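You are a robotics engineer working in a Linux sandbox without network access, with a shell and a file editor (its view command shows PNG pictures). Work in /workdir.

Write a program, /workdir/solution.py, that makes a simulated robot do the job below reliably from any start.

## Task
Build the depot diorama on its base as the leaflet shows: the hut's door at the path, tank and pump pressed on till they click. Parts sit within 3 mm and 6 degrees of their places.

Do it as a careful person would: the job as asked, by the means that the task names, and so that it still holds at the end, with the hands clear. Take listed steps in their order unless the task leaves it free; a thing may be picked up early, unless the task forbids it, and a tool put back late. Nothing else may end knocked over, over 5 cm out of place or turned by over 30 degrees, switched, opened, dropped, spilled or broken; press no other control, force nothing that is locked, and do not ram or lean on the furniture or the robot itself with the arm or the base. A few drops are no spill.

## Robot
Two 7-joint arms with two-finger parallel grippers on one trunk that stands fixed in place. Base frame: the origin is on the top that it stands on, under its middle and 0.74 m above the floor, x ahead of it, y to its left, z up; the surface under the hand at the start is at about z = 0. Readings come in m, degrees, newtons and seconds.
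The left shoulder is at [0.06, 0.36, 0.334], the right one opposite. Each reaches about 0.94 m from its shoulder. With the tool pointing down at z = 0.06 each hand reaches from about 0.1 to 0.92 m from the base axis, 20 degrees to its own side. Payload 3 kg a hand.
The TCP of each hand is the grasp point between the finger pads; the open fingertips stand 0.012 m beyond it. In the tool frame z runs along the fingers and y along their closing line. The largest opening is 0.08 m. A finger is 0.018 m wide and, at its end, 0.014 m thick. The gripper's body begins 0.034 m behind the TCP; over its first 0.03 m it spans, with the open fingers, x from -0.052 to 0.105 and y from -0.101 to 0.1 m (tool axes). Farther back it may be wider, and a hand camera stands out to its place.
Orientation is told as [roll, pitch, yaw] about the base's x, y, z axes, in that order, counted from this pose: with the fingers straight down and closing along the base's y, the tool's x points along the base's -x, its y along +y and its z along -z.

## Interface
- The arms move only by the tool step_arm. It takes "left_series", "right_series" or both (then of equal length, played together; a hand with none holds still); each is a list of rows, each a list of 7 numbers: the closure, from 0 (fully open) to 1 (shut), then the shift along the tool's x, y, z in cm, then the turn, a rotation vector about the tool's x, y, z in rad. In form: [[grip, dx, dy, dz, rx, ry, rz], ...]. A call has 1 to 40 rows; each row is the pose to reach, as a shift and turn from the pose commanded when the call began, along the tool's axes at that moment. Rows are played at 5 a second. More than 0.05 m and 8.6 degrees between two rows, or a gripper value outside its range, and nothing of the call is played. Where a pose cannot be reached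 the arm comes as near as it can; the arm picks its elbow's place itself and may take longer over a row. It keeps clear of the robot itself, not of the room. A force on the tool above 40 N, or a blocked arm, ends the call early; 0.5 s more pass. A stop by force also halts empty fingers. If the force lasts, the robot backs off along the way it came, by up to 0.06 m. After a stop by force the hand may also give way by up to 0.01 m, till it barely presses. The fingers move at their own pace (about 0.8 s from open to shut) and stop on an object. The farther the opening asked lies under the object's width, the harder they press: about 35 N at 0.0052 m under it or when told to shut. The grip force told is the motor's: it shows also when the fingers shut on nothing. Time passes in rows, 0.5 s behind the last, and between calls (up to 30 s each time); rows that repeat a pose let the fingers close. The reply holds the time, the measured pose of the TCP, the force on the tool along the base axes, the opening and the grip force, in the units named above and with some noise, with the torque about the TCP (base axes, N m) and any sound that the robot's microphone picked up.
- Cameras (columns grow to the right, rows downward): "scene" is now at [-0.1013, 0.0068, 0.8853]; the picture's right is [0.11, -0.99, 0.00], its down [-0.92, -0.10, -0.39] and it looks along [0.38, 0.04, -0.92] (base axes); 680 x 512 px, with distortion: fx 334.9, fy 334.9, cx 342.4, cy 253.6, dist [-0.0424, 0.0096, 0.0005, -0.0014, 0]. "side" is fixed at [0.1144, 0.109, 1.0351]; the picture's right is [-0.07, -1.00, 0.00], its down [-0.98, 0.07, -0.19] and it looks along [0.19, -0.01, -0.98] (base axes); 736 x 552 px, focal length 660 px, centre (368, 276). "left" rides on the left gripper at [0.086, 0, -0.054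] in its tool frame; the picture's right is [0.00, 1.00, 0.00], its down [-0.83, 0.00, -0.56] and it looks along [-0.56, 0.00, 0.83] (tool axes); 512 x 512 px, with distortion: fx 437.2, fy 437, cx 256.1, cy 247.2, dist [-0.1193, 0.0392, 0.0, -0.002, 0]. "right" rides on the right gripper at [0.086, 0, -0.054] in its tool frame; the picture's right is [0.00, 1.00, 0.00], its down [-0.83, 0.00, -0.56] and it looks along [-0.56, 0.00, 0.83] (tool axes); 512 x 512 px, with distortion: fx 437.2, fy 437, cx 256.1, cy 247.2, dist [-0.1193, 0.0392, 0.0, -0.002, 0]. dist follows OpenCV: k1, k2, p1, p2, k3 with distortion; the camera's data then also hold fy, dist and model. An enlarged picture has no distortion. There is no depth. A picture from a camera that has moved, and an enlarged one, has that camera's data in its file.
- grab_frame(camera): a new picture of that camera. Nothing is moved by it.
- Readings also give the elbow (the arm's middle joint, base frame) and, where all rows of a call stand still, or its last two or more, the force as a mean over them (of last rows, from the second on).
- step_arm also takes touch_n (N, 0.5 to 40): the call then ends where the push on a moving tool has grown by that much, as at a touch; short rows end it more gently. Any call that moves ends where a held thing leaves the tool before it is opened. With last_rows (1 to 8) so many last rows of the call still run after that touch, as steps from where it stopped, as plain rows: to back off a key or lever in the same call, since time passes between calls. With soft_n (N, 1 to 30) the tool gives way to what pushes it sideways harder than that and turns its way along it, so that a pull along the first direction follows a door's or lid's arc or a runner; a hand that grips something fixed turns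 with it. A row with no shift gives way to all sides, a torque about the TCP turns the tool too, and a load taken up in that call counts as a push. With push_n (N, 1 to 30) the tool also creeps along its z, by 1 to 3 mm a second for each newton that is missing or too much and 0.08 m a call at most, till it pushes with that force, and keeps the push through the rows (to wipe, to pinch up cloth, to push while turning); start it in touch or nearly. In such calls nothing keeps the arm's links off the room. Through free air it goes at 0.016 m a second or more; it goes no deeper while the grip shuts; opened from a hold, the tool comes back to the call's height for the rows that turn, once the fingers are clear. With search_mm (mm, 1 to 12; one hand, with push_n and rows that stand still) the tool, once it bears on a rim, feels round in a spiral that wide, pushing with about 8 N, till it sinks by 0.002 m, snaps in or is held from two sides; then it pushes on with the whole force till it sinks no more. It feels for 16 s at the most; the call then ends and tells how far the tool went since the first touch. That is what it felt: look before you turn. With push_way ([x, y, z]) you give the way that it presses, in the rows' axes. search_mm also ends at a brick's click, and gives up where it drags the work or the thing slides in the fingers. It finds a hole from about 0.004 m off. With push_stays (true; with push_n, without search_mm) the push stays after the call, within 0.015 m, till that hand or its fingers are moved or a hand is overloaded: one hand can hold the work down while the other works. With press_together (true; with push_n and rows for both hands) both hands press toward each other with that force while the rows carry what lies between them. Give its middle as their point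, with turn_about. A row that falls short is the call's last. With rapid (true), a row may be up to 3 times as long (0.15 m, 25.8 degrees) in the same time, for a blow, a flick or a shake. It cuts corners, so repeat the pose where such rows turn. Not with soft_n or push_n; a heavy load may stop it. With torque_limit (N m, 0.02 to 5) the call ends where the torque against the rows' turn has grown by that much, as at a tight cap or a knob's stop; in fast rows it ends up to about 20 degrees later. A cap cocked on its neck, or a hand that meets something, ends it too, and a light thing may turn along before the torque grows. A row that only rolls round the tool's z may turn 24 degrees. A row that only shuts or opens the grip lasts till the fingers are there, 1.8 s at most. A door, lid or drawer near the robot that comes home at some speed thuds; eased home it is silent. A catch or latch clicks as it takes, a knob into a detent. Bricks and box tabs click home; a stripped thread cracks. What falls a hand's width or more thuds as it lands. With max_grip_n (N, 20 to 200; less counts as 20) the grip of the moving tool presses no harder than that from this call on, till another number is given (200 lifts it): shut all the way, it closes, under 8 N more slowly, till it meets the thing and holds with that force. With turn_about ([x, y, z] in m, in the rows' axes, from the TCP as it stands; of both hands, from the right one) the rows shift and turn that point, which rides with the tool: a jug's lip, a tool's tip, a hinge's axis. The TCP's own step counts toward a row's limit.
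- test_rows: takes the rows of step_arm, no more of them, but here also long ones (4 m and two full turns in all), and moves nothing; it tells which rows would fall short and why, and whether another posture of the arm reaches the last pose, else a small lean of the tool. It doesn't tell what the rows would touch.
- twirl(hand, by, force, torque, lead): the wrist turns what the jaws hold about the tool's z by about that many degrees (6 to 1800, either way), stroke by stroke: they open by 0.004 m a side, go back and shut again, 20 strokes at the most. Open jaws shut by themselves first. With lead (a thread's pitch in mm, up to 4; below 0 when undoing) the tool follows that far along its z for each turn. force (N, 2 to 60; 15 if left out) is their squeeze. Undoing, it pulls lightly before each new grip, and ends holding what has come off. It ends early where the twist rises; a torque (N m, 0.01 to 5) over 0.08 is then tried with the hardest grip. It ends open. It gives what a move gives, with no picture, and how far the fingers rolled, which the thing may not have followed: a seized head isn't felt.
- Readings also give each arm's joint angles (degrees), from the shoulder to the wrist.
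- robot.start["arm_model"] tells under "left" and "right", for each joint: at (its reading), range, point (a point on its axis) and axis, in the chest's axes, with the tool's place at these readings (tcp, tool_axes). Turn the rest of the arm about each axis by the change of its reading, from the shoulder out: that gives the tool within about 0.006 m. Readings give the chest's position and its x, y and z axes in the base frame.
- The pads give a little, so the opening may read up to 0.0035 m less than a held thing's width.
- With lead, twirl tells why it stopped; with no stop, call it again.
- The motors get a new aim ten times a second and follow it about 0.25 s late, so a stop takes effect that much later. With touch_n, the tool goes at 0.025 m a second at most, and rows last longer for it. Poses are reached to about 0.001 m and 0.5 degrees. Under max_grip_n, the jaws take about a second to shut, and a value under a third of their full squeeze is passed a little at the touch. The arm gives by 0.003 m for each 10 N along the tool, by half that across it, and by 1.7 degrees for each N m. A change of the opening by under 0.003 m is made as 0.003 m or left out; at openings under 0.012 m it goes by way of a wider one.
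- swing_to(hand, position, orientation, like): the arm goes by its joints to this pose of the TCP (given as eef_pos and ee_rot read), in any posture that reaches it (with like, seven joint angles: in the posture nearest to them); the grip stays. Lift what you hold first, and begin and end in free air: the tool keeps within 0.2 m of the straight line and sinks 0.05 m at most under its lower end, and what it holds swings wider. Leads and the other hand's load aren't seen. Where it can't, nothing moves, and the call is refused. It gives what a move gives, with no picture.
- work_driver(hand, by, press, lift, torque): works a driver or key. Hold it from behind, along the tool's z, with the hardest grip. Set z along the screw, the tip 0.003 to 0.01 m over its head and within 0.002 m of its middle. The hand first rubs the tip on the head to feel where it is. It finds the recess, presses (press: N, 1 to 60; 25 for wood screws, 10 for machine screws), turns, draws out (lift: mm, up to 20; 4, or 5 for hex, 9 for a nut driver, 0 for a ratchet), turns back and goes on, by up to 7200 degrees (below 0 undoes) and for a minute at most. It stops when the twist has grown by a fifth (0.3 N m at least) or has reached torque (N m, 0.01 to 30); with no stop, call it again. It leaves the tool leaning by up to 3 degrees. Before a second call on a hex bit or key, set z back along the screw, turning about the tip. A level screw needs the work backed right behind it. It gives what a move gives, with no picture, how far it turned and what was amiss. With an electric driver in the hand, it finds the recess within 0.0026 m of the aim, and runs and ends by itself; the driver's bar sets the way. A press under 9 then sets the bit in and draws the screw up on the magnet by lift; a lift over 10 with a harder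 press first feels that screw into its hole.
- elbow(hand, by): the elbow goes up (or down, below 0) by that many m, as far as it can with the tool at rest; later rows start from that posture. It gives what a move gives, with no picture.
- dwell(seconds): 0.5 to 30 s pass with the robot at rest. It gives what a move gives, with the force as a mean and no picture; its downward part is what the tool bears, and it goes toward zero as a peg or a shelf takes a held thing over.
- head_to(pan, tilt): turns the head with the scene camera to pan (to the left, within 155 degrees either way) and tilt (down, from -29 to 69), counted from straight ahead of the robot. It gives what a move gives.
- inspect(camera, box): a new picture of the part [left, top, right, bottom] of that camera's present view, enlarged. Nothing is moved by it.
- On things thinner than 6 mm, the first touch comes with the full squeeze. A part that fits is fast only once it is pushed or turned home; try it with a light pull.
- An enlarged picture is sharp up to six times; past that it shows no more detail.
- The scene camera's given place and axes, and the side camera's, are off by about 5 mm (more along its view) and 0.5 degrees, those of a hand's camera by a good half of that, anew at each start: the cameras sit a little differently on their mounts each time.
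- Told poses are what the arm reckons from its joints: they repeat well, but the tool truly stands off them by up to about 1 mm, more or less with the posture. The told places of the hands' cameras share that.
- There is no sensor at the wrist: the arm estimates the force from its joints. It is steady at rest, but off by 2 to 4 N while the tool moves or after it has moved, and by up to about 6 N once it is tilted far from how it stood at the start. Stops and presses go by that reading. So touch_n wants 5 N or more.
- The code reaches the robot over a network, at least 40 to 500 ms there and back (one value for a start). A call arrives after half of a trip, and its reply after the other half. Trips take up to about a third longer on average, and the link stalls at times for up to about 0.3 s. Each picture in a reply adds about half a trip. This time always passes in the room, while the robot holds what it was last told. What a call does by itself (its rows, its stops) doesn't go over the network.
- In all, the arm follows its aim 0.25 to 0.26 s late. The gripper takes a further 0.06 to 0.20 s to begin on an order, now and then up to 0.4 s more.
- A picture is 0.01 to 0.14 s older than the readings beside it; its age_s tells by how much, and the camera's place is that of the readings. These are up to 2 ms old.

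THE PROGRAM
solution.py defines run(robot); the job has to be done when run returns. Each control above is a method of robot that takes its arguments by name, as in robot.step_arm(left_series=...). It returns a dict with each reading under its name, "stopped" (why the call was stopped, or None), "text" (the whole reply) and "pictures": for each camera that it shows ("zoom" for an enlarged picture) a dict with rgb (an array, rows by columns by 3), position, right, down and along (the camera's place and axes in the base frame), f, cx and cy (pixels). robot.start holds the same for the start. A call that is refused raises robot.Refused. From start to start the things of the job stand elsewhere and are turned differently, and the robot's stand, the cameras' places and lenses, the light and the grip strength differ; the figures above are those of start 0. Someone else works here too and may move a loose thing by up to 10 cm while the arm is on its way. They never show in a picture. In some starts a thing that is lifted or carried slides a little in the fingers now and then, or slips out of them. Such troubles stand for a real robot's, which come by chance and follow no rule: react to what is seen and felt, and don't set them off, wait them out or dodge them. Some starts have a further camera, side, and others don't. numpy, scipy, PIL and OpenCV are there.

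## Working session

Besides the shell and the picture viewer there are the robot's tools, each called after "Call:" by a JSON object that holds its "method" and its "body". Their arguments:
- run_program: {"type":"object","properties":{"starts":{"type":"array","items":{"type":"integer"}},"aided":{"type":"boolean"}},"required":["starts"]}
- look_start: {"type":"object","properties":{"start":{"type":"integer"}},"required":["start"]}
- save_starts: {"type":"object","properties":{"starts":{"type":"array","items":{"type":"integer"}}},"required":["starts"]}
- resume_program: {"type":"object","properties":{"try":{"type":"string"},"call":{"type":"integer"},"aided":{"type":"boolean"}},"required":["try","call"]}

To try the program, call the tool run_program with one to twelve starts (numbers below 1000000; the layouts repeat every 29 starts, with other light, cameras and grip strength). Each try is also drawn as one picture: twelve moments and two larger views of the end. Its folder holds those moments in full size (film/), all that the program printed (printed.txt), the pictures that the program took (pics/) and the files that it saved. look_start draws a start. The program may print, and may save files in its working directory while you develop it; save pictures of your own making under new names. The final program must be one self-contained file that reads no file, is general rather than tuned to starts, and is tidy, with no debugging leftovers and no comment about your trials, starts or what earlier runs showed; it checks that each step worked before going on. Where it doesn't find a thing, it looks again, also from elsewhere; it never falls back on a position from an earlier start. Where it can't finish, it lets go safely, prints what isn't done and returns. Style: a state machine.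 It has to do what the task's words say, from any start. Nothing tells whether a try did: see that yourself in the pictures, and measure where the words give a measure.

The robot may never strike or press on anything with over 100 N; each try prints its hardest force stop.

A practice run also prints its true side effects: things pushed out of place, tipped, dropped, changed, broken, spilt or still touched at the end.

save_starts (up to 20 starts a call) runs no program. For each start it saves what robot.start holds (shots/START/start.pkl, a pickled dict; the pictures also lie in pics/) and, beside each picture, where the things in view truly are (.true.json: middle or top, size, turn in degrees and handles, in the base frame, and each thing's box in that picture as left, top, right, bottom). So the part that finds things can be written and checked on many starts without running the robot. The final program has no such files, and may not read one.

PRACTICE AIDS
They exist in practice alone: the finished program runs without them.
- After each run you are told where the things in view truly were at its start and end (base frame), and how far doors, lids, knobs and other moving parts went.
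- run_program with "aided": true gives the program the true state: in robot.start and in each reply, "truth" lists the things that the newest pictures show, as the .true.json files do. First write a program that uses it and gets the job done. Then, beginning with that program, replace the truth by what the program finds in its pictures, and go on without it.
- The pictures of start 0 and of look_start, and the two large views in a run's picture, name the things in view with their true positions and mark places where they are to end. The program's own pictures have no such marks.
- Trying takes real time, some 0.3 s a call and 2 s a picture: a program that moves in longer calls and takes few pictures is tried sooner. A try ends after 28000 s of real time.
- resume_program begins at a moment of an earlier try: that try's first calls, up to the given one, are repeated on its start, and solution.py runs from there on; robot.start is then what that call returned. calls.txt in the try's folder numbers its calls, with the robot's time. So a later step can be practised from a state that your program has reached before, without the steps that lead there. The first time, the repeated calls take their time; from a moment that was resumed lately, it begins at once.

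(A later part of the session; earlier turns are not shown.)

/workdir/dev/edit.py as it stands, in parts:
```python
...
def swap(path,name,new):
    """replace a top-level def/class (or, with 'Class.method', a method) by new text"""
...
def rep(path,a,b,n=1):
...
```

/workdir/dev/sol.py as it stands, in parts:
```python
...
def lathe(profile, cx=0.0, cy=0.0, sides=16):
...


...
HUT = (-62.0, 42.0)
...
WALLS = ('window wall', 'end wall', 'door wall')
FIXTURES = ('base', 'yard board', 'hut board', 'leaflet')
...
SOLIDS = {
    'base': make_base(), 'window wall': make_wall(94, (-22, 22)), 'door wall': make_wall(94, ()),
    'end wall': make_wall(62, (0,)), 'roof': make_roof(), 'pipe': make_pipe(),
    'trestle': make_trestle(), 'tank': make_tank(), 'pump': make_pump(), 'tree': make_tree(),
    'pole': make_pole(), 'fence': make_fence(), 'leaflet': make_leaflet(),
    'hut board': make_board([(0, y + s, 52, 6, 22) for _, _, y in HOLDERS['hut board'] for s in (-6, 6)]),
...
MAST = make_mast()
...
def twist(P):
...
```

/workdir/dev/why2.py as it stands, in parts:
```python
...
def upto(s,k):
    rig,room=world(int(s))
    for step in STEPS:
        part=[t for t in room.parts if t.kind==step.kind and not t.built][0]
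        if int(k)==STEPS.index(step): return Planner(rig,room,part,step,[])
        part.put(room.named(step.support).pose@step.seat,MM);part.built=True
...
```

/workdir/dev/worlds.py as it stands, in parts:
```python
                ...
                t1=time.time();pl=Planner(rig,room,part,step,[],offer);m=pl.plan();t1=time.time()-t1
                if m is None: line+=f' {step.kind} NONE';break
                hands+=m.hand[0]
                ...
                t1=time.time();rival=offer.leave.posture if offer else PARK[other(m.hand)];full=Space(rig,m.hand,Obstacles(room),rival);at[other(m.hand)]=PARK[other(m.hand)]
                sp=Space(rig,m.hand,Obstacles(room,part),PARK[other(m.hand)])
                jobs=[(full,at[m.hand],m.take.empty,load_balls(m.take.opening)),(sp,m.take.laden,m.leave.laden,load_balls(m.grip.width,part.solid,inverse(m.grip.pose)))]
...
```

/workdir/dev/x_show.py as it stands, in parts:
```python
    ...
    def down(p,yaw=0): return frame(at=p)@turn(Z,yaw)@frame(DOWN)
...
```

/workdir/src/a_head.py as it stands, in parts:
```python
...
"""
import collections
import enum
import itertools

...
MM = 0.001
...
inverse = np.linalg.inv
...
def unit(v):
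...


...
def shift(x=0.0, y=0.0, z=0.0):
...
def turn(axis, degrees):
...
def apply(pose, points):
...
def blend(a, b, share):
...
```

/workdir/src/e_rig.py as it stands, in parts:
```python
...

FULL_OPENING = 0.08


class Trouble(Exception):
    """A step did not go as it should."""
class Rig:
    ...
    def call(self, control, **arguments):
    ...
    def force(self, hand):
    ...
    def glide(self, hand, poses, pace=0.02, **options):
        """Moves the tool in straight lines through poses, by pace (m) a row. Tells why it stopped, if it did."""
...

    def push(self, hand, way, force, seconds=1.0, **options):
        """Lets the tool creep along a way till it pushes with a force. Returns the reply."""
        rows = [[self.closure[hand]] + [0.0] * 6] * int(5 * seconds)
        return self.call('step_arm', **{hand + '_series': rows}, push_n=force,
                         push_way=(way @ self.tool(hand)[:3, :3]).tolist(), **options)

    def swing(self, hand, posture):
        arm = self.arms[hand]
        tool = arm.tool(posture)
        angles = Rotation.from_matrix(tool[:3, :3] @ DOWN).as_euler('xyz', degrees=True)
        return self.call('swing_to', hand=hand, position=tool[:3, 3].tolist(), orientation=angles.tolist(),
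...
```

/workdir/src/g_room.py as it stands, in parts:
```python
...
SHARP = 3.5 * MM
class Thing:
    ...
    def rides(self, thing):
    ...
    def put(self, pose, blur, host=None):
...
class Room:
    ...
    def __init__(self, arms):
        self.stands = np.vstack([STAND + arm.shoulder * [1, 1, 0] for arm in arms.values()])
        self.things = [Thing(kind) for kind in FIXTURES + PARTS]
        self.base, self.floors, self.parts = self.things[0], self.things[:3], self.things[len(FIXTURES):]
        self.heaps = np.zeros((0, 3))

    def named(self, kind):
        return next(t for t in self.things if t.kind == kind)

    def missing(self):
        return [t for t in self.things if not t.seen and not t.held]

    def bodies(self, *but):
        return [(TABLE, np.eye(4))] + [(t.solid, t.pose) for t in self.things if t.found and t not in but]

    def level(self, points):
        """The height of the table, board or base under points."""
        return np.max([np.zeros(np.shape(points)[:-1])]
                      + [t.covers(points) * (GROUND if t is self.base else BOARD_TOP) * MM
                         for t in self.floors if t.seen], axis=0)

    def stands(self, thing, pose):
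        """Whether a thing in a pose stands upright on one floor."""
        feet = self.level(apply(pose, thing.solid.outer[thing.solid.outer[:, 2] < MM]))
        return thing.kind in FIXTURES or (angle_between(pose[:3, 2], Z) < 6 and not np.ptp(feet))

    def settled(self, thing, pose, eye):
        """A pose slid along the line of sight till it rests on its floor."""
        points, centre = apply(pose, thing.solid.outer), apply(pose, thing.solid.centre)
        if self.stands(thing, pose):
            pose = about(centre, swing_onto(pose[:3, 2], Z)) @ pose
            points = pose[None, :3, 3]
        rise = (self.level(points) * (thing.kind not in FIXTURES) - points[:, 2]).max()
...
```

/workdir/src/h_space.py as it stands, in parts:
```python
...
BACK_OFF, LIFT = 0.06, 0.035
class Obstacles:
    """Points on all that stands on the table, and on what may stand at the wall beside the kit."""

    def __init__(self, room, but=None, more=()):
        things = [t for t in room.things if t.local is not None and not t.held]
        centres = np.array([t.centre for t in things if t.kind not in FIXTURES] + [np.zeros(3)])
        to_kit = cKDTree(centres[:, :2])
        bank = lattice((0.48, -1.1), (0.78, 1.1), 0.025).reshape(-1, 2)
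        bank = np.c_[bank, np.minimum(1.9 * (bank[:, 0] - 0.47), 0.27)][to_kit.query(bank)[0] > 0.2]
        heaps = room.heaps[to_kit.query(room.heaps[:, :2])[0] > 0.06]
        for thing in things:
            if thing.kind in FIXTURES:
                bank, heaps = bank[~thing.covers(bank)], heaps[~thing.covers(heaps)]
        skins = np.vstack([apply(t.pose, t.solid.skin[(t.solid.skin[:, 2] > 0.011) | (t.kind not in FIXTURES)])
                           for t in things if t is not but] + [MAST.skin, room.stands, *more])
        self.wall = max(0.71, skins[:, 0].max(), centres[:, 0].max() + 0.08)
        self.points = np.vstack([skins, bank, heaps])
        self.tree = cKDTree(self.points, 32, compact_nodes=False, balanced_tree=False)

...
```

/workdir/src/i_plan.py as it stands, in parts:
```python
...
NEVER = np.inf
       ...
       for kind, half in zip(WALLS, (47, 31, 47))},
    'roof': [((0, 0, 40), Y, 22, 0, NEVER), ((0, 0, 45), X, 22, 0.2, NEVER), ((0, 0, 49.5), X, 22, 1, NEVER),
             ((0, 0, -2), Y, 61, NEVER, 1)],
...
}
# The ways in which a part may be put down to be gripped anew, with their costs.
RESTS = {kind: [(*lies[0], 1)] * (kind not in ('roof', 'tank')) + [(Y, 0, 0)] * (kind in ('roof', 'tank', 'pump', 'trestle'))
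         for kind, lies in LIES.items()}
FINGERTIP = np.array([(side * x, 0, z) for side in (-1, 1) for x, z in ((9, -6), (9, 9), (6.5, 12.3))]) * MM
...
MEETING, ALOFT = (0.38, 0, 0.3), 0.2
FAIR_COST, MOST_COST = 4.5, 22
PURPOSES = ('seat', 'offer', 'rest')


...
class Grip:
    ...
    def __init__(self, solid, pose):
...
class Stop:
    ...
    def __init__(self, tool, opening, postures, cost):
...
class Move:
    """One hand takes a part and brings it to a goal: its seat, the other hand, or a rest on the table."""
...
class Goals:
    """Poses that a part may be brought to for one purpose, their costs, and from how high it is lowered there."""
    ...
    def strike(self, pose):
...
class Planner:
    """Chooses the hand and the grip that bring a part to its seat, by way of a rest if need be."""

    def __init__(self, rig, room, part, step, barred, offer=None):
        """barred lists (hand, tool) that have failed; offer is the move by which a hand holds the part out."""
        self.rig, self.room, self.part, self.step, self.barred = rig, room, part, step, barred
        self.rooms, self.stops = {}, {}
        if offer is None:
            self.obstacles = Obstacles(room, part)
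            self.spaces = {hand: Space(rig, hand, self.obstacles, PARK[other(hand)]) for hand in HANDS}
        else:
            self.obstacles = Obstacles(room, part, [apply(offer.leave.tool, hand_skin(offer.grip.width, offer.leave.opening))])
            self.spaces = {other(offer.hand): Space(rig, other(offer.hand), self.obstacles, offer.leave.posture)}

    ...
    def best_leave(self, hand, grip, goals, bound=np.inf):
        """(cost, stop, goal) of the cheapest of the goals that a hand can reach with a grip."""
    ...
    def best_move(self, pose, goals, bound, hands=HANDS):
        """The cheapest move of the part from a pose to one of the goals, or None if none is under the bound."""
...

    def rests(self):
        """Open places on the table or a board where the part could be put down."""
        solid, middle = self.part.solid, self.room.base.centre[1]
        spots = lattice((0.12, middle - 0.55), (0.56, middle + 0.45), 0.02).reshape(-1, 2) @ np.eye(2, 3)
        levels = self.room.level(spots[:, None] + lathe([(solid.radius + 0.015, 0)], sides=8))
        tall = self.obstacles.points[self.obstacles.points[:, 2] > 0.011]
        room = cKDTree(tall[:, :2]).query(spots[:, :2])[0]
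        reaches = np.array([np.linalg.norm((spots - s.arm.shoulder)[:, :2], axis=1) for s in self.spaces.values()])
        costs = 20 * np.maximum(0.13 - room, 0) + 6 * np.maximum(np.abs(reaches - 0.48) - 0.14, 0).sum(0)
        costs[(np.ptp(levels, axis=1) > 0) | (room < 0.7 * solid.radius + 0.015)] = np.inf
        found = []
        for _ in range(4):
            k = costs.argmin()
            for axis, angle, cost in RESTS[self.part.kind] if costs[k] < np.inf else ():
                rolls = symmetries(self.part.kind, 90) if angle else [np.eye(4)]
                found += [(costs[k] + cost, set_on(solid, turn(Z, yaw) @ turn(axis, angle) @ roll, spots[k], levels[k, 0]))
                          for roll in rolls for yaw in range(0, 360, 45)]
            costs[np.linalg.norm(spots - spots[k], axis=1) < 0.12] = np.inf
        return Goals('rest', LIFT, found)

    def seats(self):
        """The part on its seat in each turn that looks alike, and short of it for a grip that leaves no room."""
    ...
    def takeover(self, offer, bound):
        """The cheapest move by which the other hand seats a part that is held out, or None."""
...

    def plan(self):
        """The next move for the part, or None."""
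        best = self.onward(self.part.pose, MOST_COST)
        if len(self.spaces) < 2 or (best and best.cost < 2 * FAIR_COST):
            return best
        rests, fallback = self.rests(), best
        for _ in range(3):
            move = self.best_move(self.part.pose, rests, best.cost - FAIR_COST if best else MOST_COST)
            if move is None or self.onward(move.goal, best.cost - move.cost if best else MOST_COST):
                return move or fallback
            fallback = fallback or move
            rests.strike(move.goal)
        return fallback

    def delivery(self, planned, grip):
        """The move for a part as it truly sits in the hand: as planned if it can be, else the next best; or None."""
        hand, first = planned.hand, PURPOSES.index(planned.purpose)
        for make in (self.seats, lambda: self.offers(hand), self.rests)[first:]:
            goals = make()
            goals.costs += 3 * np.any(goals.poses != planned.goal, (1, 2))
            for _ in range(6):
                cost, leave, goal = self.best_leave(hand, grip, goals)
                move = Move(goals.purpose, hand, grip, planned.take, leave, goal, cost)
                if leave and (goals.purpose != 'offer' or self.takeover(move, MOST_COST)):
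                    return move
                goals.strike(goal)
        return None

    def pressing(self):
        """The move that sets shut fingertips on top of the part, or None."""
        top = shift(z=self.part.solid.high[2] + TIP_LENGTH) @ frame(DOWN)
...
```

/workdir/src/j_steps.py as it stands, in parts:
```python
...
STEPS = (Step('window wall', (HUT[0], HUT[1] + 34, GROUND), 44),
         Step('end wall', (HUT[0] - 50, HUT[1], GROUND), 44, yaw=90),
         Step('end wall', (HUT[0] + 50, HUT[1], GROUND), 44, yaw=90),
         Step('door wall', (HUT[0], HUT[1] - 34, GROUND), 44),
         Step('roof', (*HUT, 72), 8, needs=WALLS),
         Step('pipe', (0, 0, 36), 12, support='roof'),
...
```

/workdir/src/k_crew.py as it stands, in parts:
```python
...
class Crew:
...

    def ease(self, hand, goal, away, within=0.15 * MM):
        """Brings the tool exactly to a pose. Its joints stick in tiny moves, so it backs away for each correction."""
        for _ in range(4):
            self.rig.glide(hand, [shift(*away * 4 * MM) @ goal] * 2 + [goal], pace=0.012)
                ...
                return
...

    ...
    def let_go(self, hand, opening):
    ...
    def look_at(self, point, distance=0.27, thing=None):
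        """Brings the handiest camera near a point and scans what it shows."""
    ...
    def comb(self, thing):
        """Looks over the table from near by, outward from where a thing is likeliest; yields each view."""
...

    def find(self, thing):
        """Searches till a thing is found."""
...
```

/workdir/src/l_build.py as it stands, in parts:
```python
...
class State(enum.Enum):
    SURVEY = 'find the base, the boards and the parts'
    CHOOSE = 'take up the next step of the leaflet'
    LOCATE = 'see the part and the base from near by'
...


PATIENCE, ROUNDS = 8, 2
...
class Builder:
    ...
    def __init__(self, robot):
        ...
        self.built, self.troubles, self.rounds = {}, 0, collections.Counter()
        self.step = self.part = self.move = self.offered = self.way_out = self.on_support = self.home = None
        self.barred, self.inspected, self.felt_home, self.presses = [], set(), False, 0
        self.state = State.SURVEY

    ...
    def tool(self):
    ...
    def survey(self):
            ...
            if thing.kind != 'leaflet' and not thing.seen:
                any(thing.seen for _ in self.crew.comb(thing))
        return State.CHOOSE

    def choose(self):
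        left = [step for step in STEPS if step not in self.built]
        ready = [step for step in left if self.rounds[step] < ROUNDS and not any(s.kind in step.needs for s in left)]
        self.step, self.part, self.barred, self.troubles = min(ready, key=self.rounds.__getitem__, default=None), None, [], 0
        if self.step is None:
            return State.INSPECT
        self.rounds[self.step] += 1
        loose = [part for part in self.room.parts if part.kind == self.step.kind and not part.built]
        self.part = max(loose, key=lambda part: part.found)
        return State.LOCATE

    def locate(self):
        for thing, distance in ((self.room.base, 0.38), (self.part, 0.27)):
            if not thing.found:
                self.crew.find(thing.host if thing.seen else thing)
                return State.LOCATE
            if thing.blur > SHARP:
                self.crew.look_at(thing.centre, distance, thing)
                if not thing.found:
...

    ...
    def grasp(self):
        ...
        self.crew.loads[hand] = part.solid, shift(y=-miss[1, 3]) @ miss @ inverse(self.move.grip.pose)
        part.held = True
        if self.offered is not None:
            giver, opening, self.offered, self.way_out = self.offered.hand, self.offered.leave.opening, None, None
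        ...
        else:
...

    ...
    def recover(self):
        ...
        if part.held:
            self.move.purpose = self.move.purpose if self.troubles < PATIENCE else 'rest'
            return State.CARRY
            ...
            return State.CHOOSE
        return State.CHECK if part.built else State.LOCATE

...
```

```bash
cd /workdir
cat > dev/tmp0.py <<'E'
from edit import *
rep('src/a_head.py','import collections\n','import collections\nimport copy\n')
rep('src/g_room.py','''        self.base, self.floors, self.parts = self.things[0], self.things[:3], self.things[len(FIXTURES):]
        self.heaps = np.zeros((0, 3))
''','''        self.heaps = np.zeros((0, 3))

    @property
    def base(self):
        return self.things[0]

    @property
    def floors(self):
        return self.things[:3]

    @property
    def parts(self):
        return self.things[len(FIXTURES):]

    def loose(self, kind):
        """The part of a kind that is to be built in next."""
        return max((t for t in self.parts if t.kind == kind and not t.built), key=lambda t: t.found)

    def imagined(self, base_pose, steps):
        """The room as it would be with the base in a pose and these steps done."""
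        room = copy.deepcopy(self, {id(solid): solid for solid in SOLIDS.values()})
        room.base.put(base_pose, MM)
        for step in steps:
            part = room.loose(step.kind)
            part.put(room.named(step.support).pose @ step.seat, MM)
            part.built = True
        return room
''')
rep('src/h_space.py','def __init__(self, room, but=None, more=()):','def __init__(self, room, but=(), more=()):')
rep('src/h_space.py','if t is not but]','if t not in but]')
rep('src/i_plan.py','''    def __init__(self, rig, room, part, step, barred, offer=None):''','''    def __init__(self, rig, room, part, step, barred, offer=None, ignored=()):''')
rep('src/i_plan.py','Obstacles(room, part)','Obstacles(room, (part, *ignored))')
rep('src/i_plan.py','Obstacles(room, part, [','Obstacles(room, (part,), [')
rep('src/i_plan.py',"""    'roof': [((0, 0, 40)""","""    'base': [((HUT[0] + 50, HUT[1] - 34, 56), line, 14, 0, NEVER) for line in (X, Y)],
    'roof': [((0, 0, 40)""")
rep('src/i_plan.py',"""RESTS = {kind: [(*lies[0], 1)] * (kind not in ('roof', 'tank')) + [(Y, 0, 0)] * (kind in ('roof', 'tank', 'pump', 'trestle'))
""","""STEADY = ('roof', 'tank', 'pump', 'trestle')
RESTS = {kind: [(*lies[0], 1)] * (kind not in ('roof', 'tank')) + [(Y, 0, 0)] * (kind in STEADY)
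""")
rep('src/i_plan.py',"""# The ways in which a part may be put down to be gripped anew, with their costs.
STEADY = ('roof', 'tank', 'pump', 'trestle')
""","""STEADY = ('roof', 'tank', 'pump', 'trestle')
# The ways in which a part may be put down to be gripped anew, with their costs.
""")
rep('src/i_plan.py','''    def delivery(self, planned, grip):''','''    def clearing(self):
        """A loose neighbour that keeps the hands from the part, and the move that stands it aside; or None."""
        for thing in self.room.parts:
            near = thing.found and np.linalg.norm(thing.centre - self.part.centre) < ELBOW_ROOM
            if not near or thing is self.part or thing.built or thing.kind not in STEADY:
                continue
            if Planner(self.rig, self.room, self.part, self.step, self.barred, ignored=[thing]).plan():
                mover = Planner(self.rig, self.room, thing, self.step, self.barred)
                rests = mover.rests(self.part.centre)
                rests.costs += 5 * (rests.poses[:, 2, 2] < 0.9)
                move = mover.best_move(thing.pose, rests, MOST_COST)
                if move:
                    return thing, move
        return None

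    def delivery(self, planned, grip):''')
rep('src/i_plan.py','''    def rests(self):
        """Open places on the table or a board where the part could be put down."""''','''    def rests(self, *shunned):
        """Open places on the table or a board, away from shunned points, where the part could be put down."""''')
rep('src/i_plan.py','''        found = []
        for _ in range(4):
            k = costs.argmin()''','''        for point in shunned:
            costs[np.linalg.norm(spots - point, axis=1) < ELBOW_ROOM] = np.inf
        found = []
        for _ in range(4):
            k = costs.argmin()''')
rep('src/i_plan.py',"FAIR_COST, MOST_COST = 4.5, 22\n","FAIR_COST, MOST_COST = 4.5, 22\nELBOW_ROOM = 0.2\n")
swap('src/i_plan.py','Planner.delivery','''
    def delivery(self, planned, grip):
        """The move for a part as it truly sits in the hand: as planned if it can be, else the next best; or None."""
        hand = planned.hand
        kept, offers = lambda: Goals(planned.purpose, LIFT, [(0, planned.goal)]), lambda: self.offers(hand)
        choices = {'seat': (self.seats, offers), 'offer': (offers,), 'rest': (kept,), None: ()}[planned.purpose]
        for goals in (make() for make in choices + (self.rests,)):
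            goals.costs += 1.5 * np.any(goals.poses != planned.goal, (1, 2))
            for _ in range(6):
                cost, leave, goal = self.best_leave(hand, grip, goals)
                move = Move(goals.purpose, hand, grip, planned.take, leave, goal, cost)
                if leave and (goals.purpose != 'offer' or self.takeover(move, MOST_COST)):
                    return move
                goals.strike(goal)
        return None
''')
rep('src/i_plan.py',"PURPOSES = ('seat', 'offer', 'rest')\n","")
open('src/j_steps.py','a').write('''MOST_SLIDE, MOST_TWIST = 0.038, 20


def base_margins(room, pose):
    """How far the base in a pose would be from what is fixed round it, and from the loose parts."""
    things = [t for t in room.things[1:] if t.found and not t.rides(room.base)]
    fixed = [room.stands, room.heaps, MAST.skin] + [apply(t.pose, t.solid.skin) for t in things if t.kind in FIXTURES]
    loose = [MAST.skin] + [apply(t.pose, t.solid.outer) for t in things if t.kind not in FIXTURES]
    beyond = [np.abs(apply(inverse(pose), np.vstack(points))) - room.base.solid.high for points in (fixed, loose)]
    return np.array([b.max(1).min() for b in beyond])


def handier_base(rig, room, first):
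    """A pose near its first to which the base has to be slid lest a later step find no room; or None."""
    def cost(pose, step):
        later = room.imagined(pose, STEPS[:STEPS.index(step)])
        planner = Planner(rig, later, later.loose(step.kind), step, [])
        move = planner.part.found and planner.best_move(planner.part.pose, planner.seats(), 2 * FAIR_COST)
        return move.cost ** 2 if move else MOST_COST ** 2

    now = room.base.pose
    costs = {step: cost(now, step) for step in STEPS if step.kind in WALLS + ('pole', 'fence')}
    if max(costs.values()) < (1.5 * FAIR_COST) ** 2:
        return None
    best, bound = None, 0.7 * sum(costs.values())
    least = np.minimum(base_margins(room, now) - 2 * MM, (0.008, 0.04))
    ways = np.vstack([np.zeros(3), unit(lathe([(1, 0)], sides=12)) * MOST_SLIDE])
    for way, yaw in itertools.product(ways, np.linspace(-MOST_TWIST, MOST_TWIST, 5)):
        pose, total = shift(*way) @ first @ turn(Z, yaw), 0
        if all(np.all(base_margins(room, blend(now, pose, share)) > least) for share in (1, 0.7, 0.35)):
            for step in sorted(costs, key=costs.get, reverse=True):
                total += cost(pose, step) if total < bound else 0
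            if total < bound:
                best, bound = pose, total
    return best
''')
B='src/l_build.py'
rep(B,"""    CHOOSE = 'take up""","""    ARRANGE = 'see whether every seat on the base will have room for a hand'
    SLIDE = 'slide the base a little to make that room'
    CHOOSE = 'take up""")
rep(B,"""                any(thing.seen for _ in self.crew.comb(thing))
        return State.CHOOSE
""","""                any(thing.seen for _ in self.crew.comb(thing))
        return State.ARRANGE

    def arrange(self):
        base = self.part = self.room.base
        self.crew.sharpen(base)
        self.base_at_first = base.pose if self.base_at_first is None else self.base_at_first
        pose = handier_base(self.rig, self.room, self.base_at_first)
        self.move = pose is not None and self.planner().best_move(base.pose, Goals('seat', LIFT, [(0, pose)]), MOST_COST)
        return State.REACH if self.move else State.CHOOSE

    def slide(self):
        stopped = self.rig.glide(self.hand, [shift(z=self.tool[2, 3] - self.move.leave.tool[2, 3]) @ self.move.leave.tool],
                                 pace=0.003, touch_n=20)
        self.room.base.put(self.tool @ self.in_hand, 6 * MM)
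        self.way_out = None
        self.crew.let_go(self.hand, self.move.leave.opening)
        if stopped:
            raise Trouble('the base met something')
        return State.CHOOSE
""")
rep(B,"""        loose = [part for part in self.room.parts if part.kind == self.step.kind and not part.built]
        self.part = max(loose, key=lambda part: part.found)
""","""        self.wanted = self.room.loose(self.step.kind)
""")
swap(B,'Builder.locate','''
    def locate(self):
        self.part = self.wanted
        self.crew.sharpen(self.room.base)
        self.crew.sharpen(self.part)
        return State.PLAN
''')
swap(B,'Builder.plan','''
    def plan(self):
        planner = self.planner()
        move = planner.plan()
        if move is None and self.offered is None:
            self.part, move = planner.clearing() or (self.part, None)
        if move is None:
            self.part.blur = max(self.part.blur, 1.1 * SHARP)
            raise Trouble(f'no grip on the {self.part.kind} has room')
        self.move = move
        return State.REACH
''')
rep(B,"""        part.held = True
        if self.offered""","""        if part is self.room.base:
            return State.SLIDE
        part.held = True
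        if self.offered""")
rep(B,"""        self.step = self.part = self.move = self.offered = self.way_out = self.on_support = self.home = None
""","""        self.step = self.wanted = self.part = self.move = self.offered = None
        self.base_at_first = self.way_out = self.on_support = self.home = None
""")
rep(B,"if self.troubles < PATIENCE else 'rest'","if self.troubles < PATIENCE else None")
rep(B,"        return State.CHECK if part.built else State.LOCATE","        return State.ARRANGE if part is self.room.base else State.CHECK if part.built else State.LOCATE")
rep('src/k_crew.py','''    def find(self, thing):''','''    def sharpen(self, thing):
        """Makes sure that a thing has been seen from near by."""
        while not thing.found:
            self.find(thing.host if thing.seen else thing)
        if thing.blur > SHARP:
            self.look_at(thing.centre, 0.23 + 0.85 * thing.solid.radius, thing)
            if not thing.found:
                raise Trouble(f'the {thing.kind} is not where it was seen')

    def find(self, thing):''')
swap('src/e_rig.py','Rig.push','''
    def push(self, hand, way, force, seconds=1.0, **options):
        """Lets the tool creep along a way till it pushes with a force, then takes the push off again."""
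        rows = [[self.closure[hand]] + [0.0] * 6] * int(5 * seconds)
        self.call('step_arm', **{hand + '_series': rows}, push_n=force,
                  push_way=(way @ self.tool(hand)[:3, :3]).tolist(), **options)
        excess = -self.force(hand) @ way - 3
        if excess > 2:
            self.glide(hand, [shift(*-way * GIVE * excess) @ self.tool(hand)], pace=0.005)
''')
rep('src/e_rig.py','FULL_OPENING = 0.08\n','FULL_OPENING = 0.08\nGIVE = 0.3 * MM  # of the arm, for each newton along the tool\n')
rep('src/k_crew.py','within=0.15 * MM','within=0.35 * MM')
rep('src/k_crew.py','''        for _ in range(4):
            self.rig.glide(hand, [shift(*away''','''        for _ in range(3):
            self.rig.glide(hand, [shift(*away''')
W='dev/worlds.py'
rep(W,'Obstacles(room,part)','Obstacles(room,[part])')
rep(W,"""        for step in STEPS:
            part=""","""        p=handier_base(rig,room,room.base.pose)
        if p is not None:
            m=Planner(rig,room,room.base,None,[]).best_move(room.base.pose,Goals('seat',LIFT,[(0,p)]),MOST_COST)
            line+=f' SLIDE {twist(inverse(room.base.pose)@p)} {m and round(m.cost,1)} {time.time()-t0:.0f}s;';room.base.put(p,MM)
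        for step in STEPS:
            part=""")
rep(W,"""                if m is None: line""","""                if m is None and not offer and (c:=pl.clearing()): line+=f' CLEAR {c[0].kind} {c[1].cost:.1f};';c[0].put(c[1].goal,MM);continue
                if m is None: line""")
E
python3 dev/tmp0.py; python3 dev/build.py debug; (python3 dev/worlds.py 11 12 > /tmp/w1.txt 2>&1 & python3 dev/worlds.py 13 25 26 > /tmp/w2.txt 2>&1; wait); cat /tmp/w1.txt /tmp/w2.txt
```

```text
11: SLIDE [-20.14  32.23   0.  ]mm [ 0.  0. 20.]deg None 43s; roof 3.9 43/45 w22; pipe 3.7 -18/67 w17; pump> 4.4 18/-38 w21; pump 1.6 -52/-8 w19; llllllrrlrrrrr legs 101 54s (route 1)
12: trest 4.4 8/8 w46; tank 4.2 45/45 w46; pump> 4.5 -22/-38 w21; pump 2.0 -56/30 w19; tree 4.3 0/0 w22; fence 3.8 38/38 w74; fence NONE llllllllrllll legs 105 30s (route 2)
13: door  4.3 15/15 w5; roof 4.6 53/53 w22; CLEAR trestle 2.2; pipe 7.8 -25/60 w17; fence 4.4 23/23 w6; fence 3.9 45/45 w6; lllllrrrrrrrl legs 94 24s (route 1)
25: SLIDE [-14.85  34.98   0.  ]mm [0. 0. 0.]deg None 36s; pipe> 8.5 35/45 w10; pipe 2.6 75/-0 w17; trest> 5.5 -6/-82 w40; trest 1.2 -45/30 w46; pump> 6.6 18/-38 w19 8s; pump 3.7 67/23 w19; fence 5.2 45/45 w6; lllllrlrlllrrlrl legs 110 60s (route 2)
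26: SLIDE [ 7.25 37.3   0.  ]mm [  0.   0. -10.]deg None 35s; pipe> 3.3 10/-30 w10; pipe 2.2 53/8 w17; pump> 5.3 2/-45 w18; pump 4.2 60/15 w19; fence 3.7 8/8 w6; lllllrlrrrlrlrr legs 92 52s (route 2)
```

```bash
cd /workdir && ls && wc -l src/*.py dev/*.py
```

```text
dev
pics
runs
shots
solution.py
src
start0
    88 src/a_head.py
   329 src/b_shapes.py
   230 src/c_vision.py
   180 src/d_arm.py
   117 src/e_rig.py
   182 src/f_search.py
   232 src/g_room.py
   171 src/h_space.py
   335 src/i_plan.py
    66 src/j_steps.py
   163 src/k_crew.py
   359 src/l_build.py
    48 dev/ba.py
     8 dev/build.py
    78 dev/debug.py
    13 dev/edit.py
    15 dev/fits.py
    26 dev/greens.py
    29 dev/lg.py
    20 dev/meas.py
    18 dev/meas2.py
    15 dev/mont.py
    30 dev/mosaic.py
    15 dev/old.py
    12 dev/ortho.py
    23 dev/side.py
  2554 dev/sol.py
    18 dev/survey.py
    10 dev/t_close.py
    29 dev/t_col.py
    39 dev/t_det.py
    14 dev/t_fing.py
    24 dev/t_fit.py
    20 dev/t_kin.py
    20 dev/t_one.py
    15 dev/t_probe.py
    16 dev/t_survey.py
     5 dev/tmp.py
   225 dev/tmp0.py
    15 dev/viz.py
    35 dev/why.py
    21 dev/why2.py
    65 dev/worlds.py
    27 dev/x_fine.py
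    26 dev/x_margin.py
    52 dev/x_show.py
    13 dev/x_survey.py
    46 dev/xlib.py
  6091 total
```

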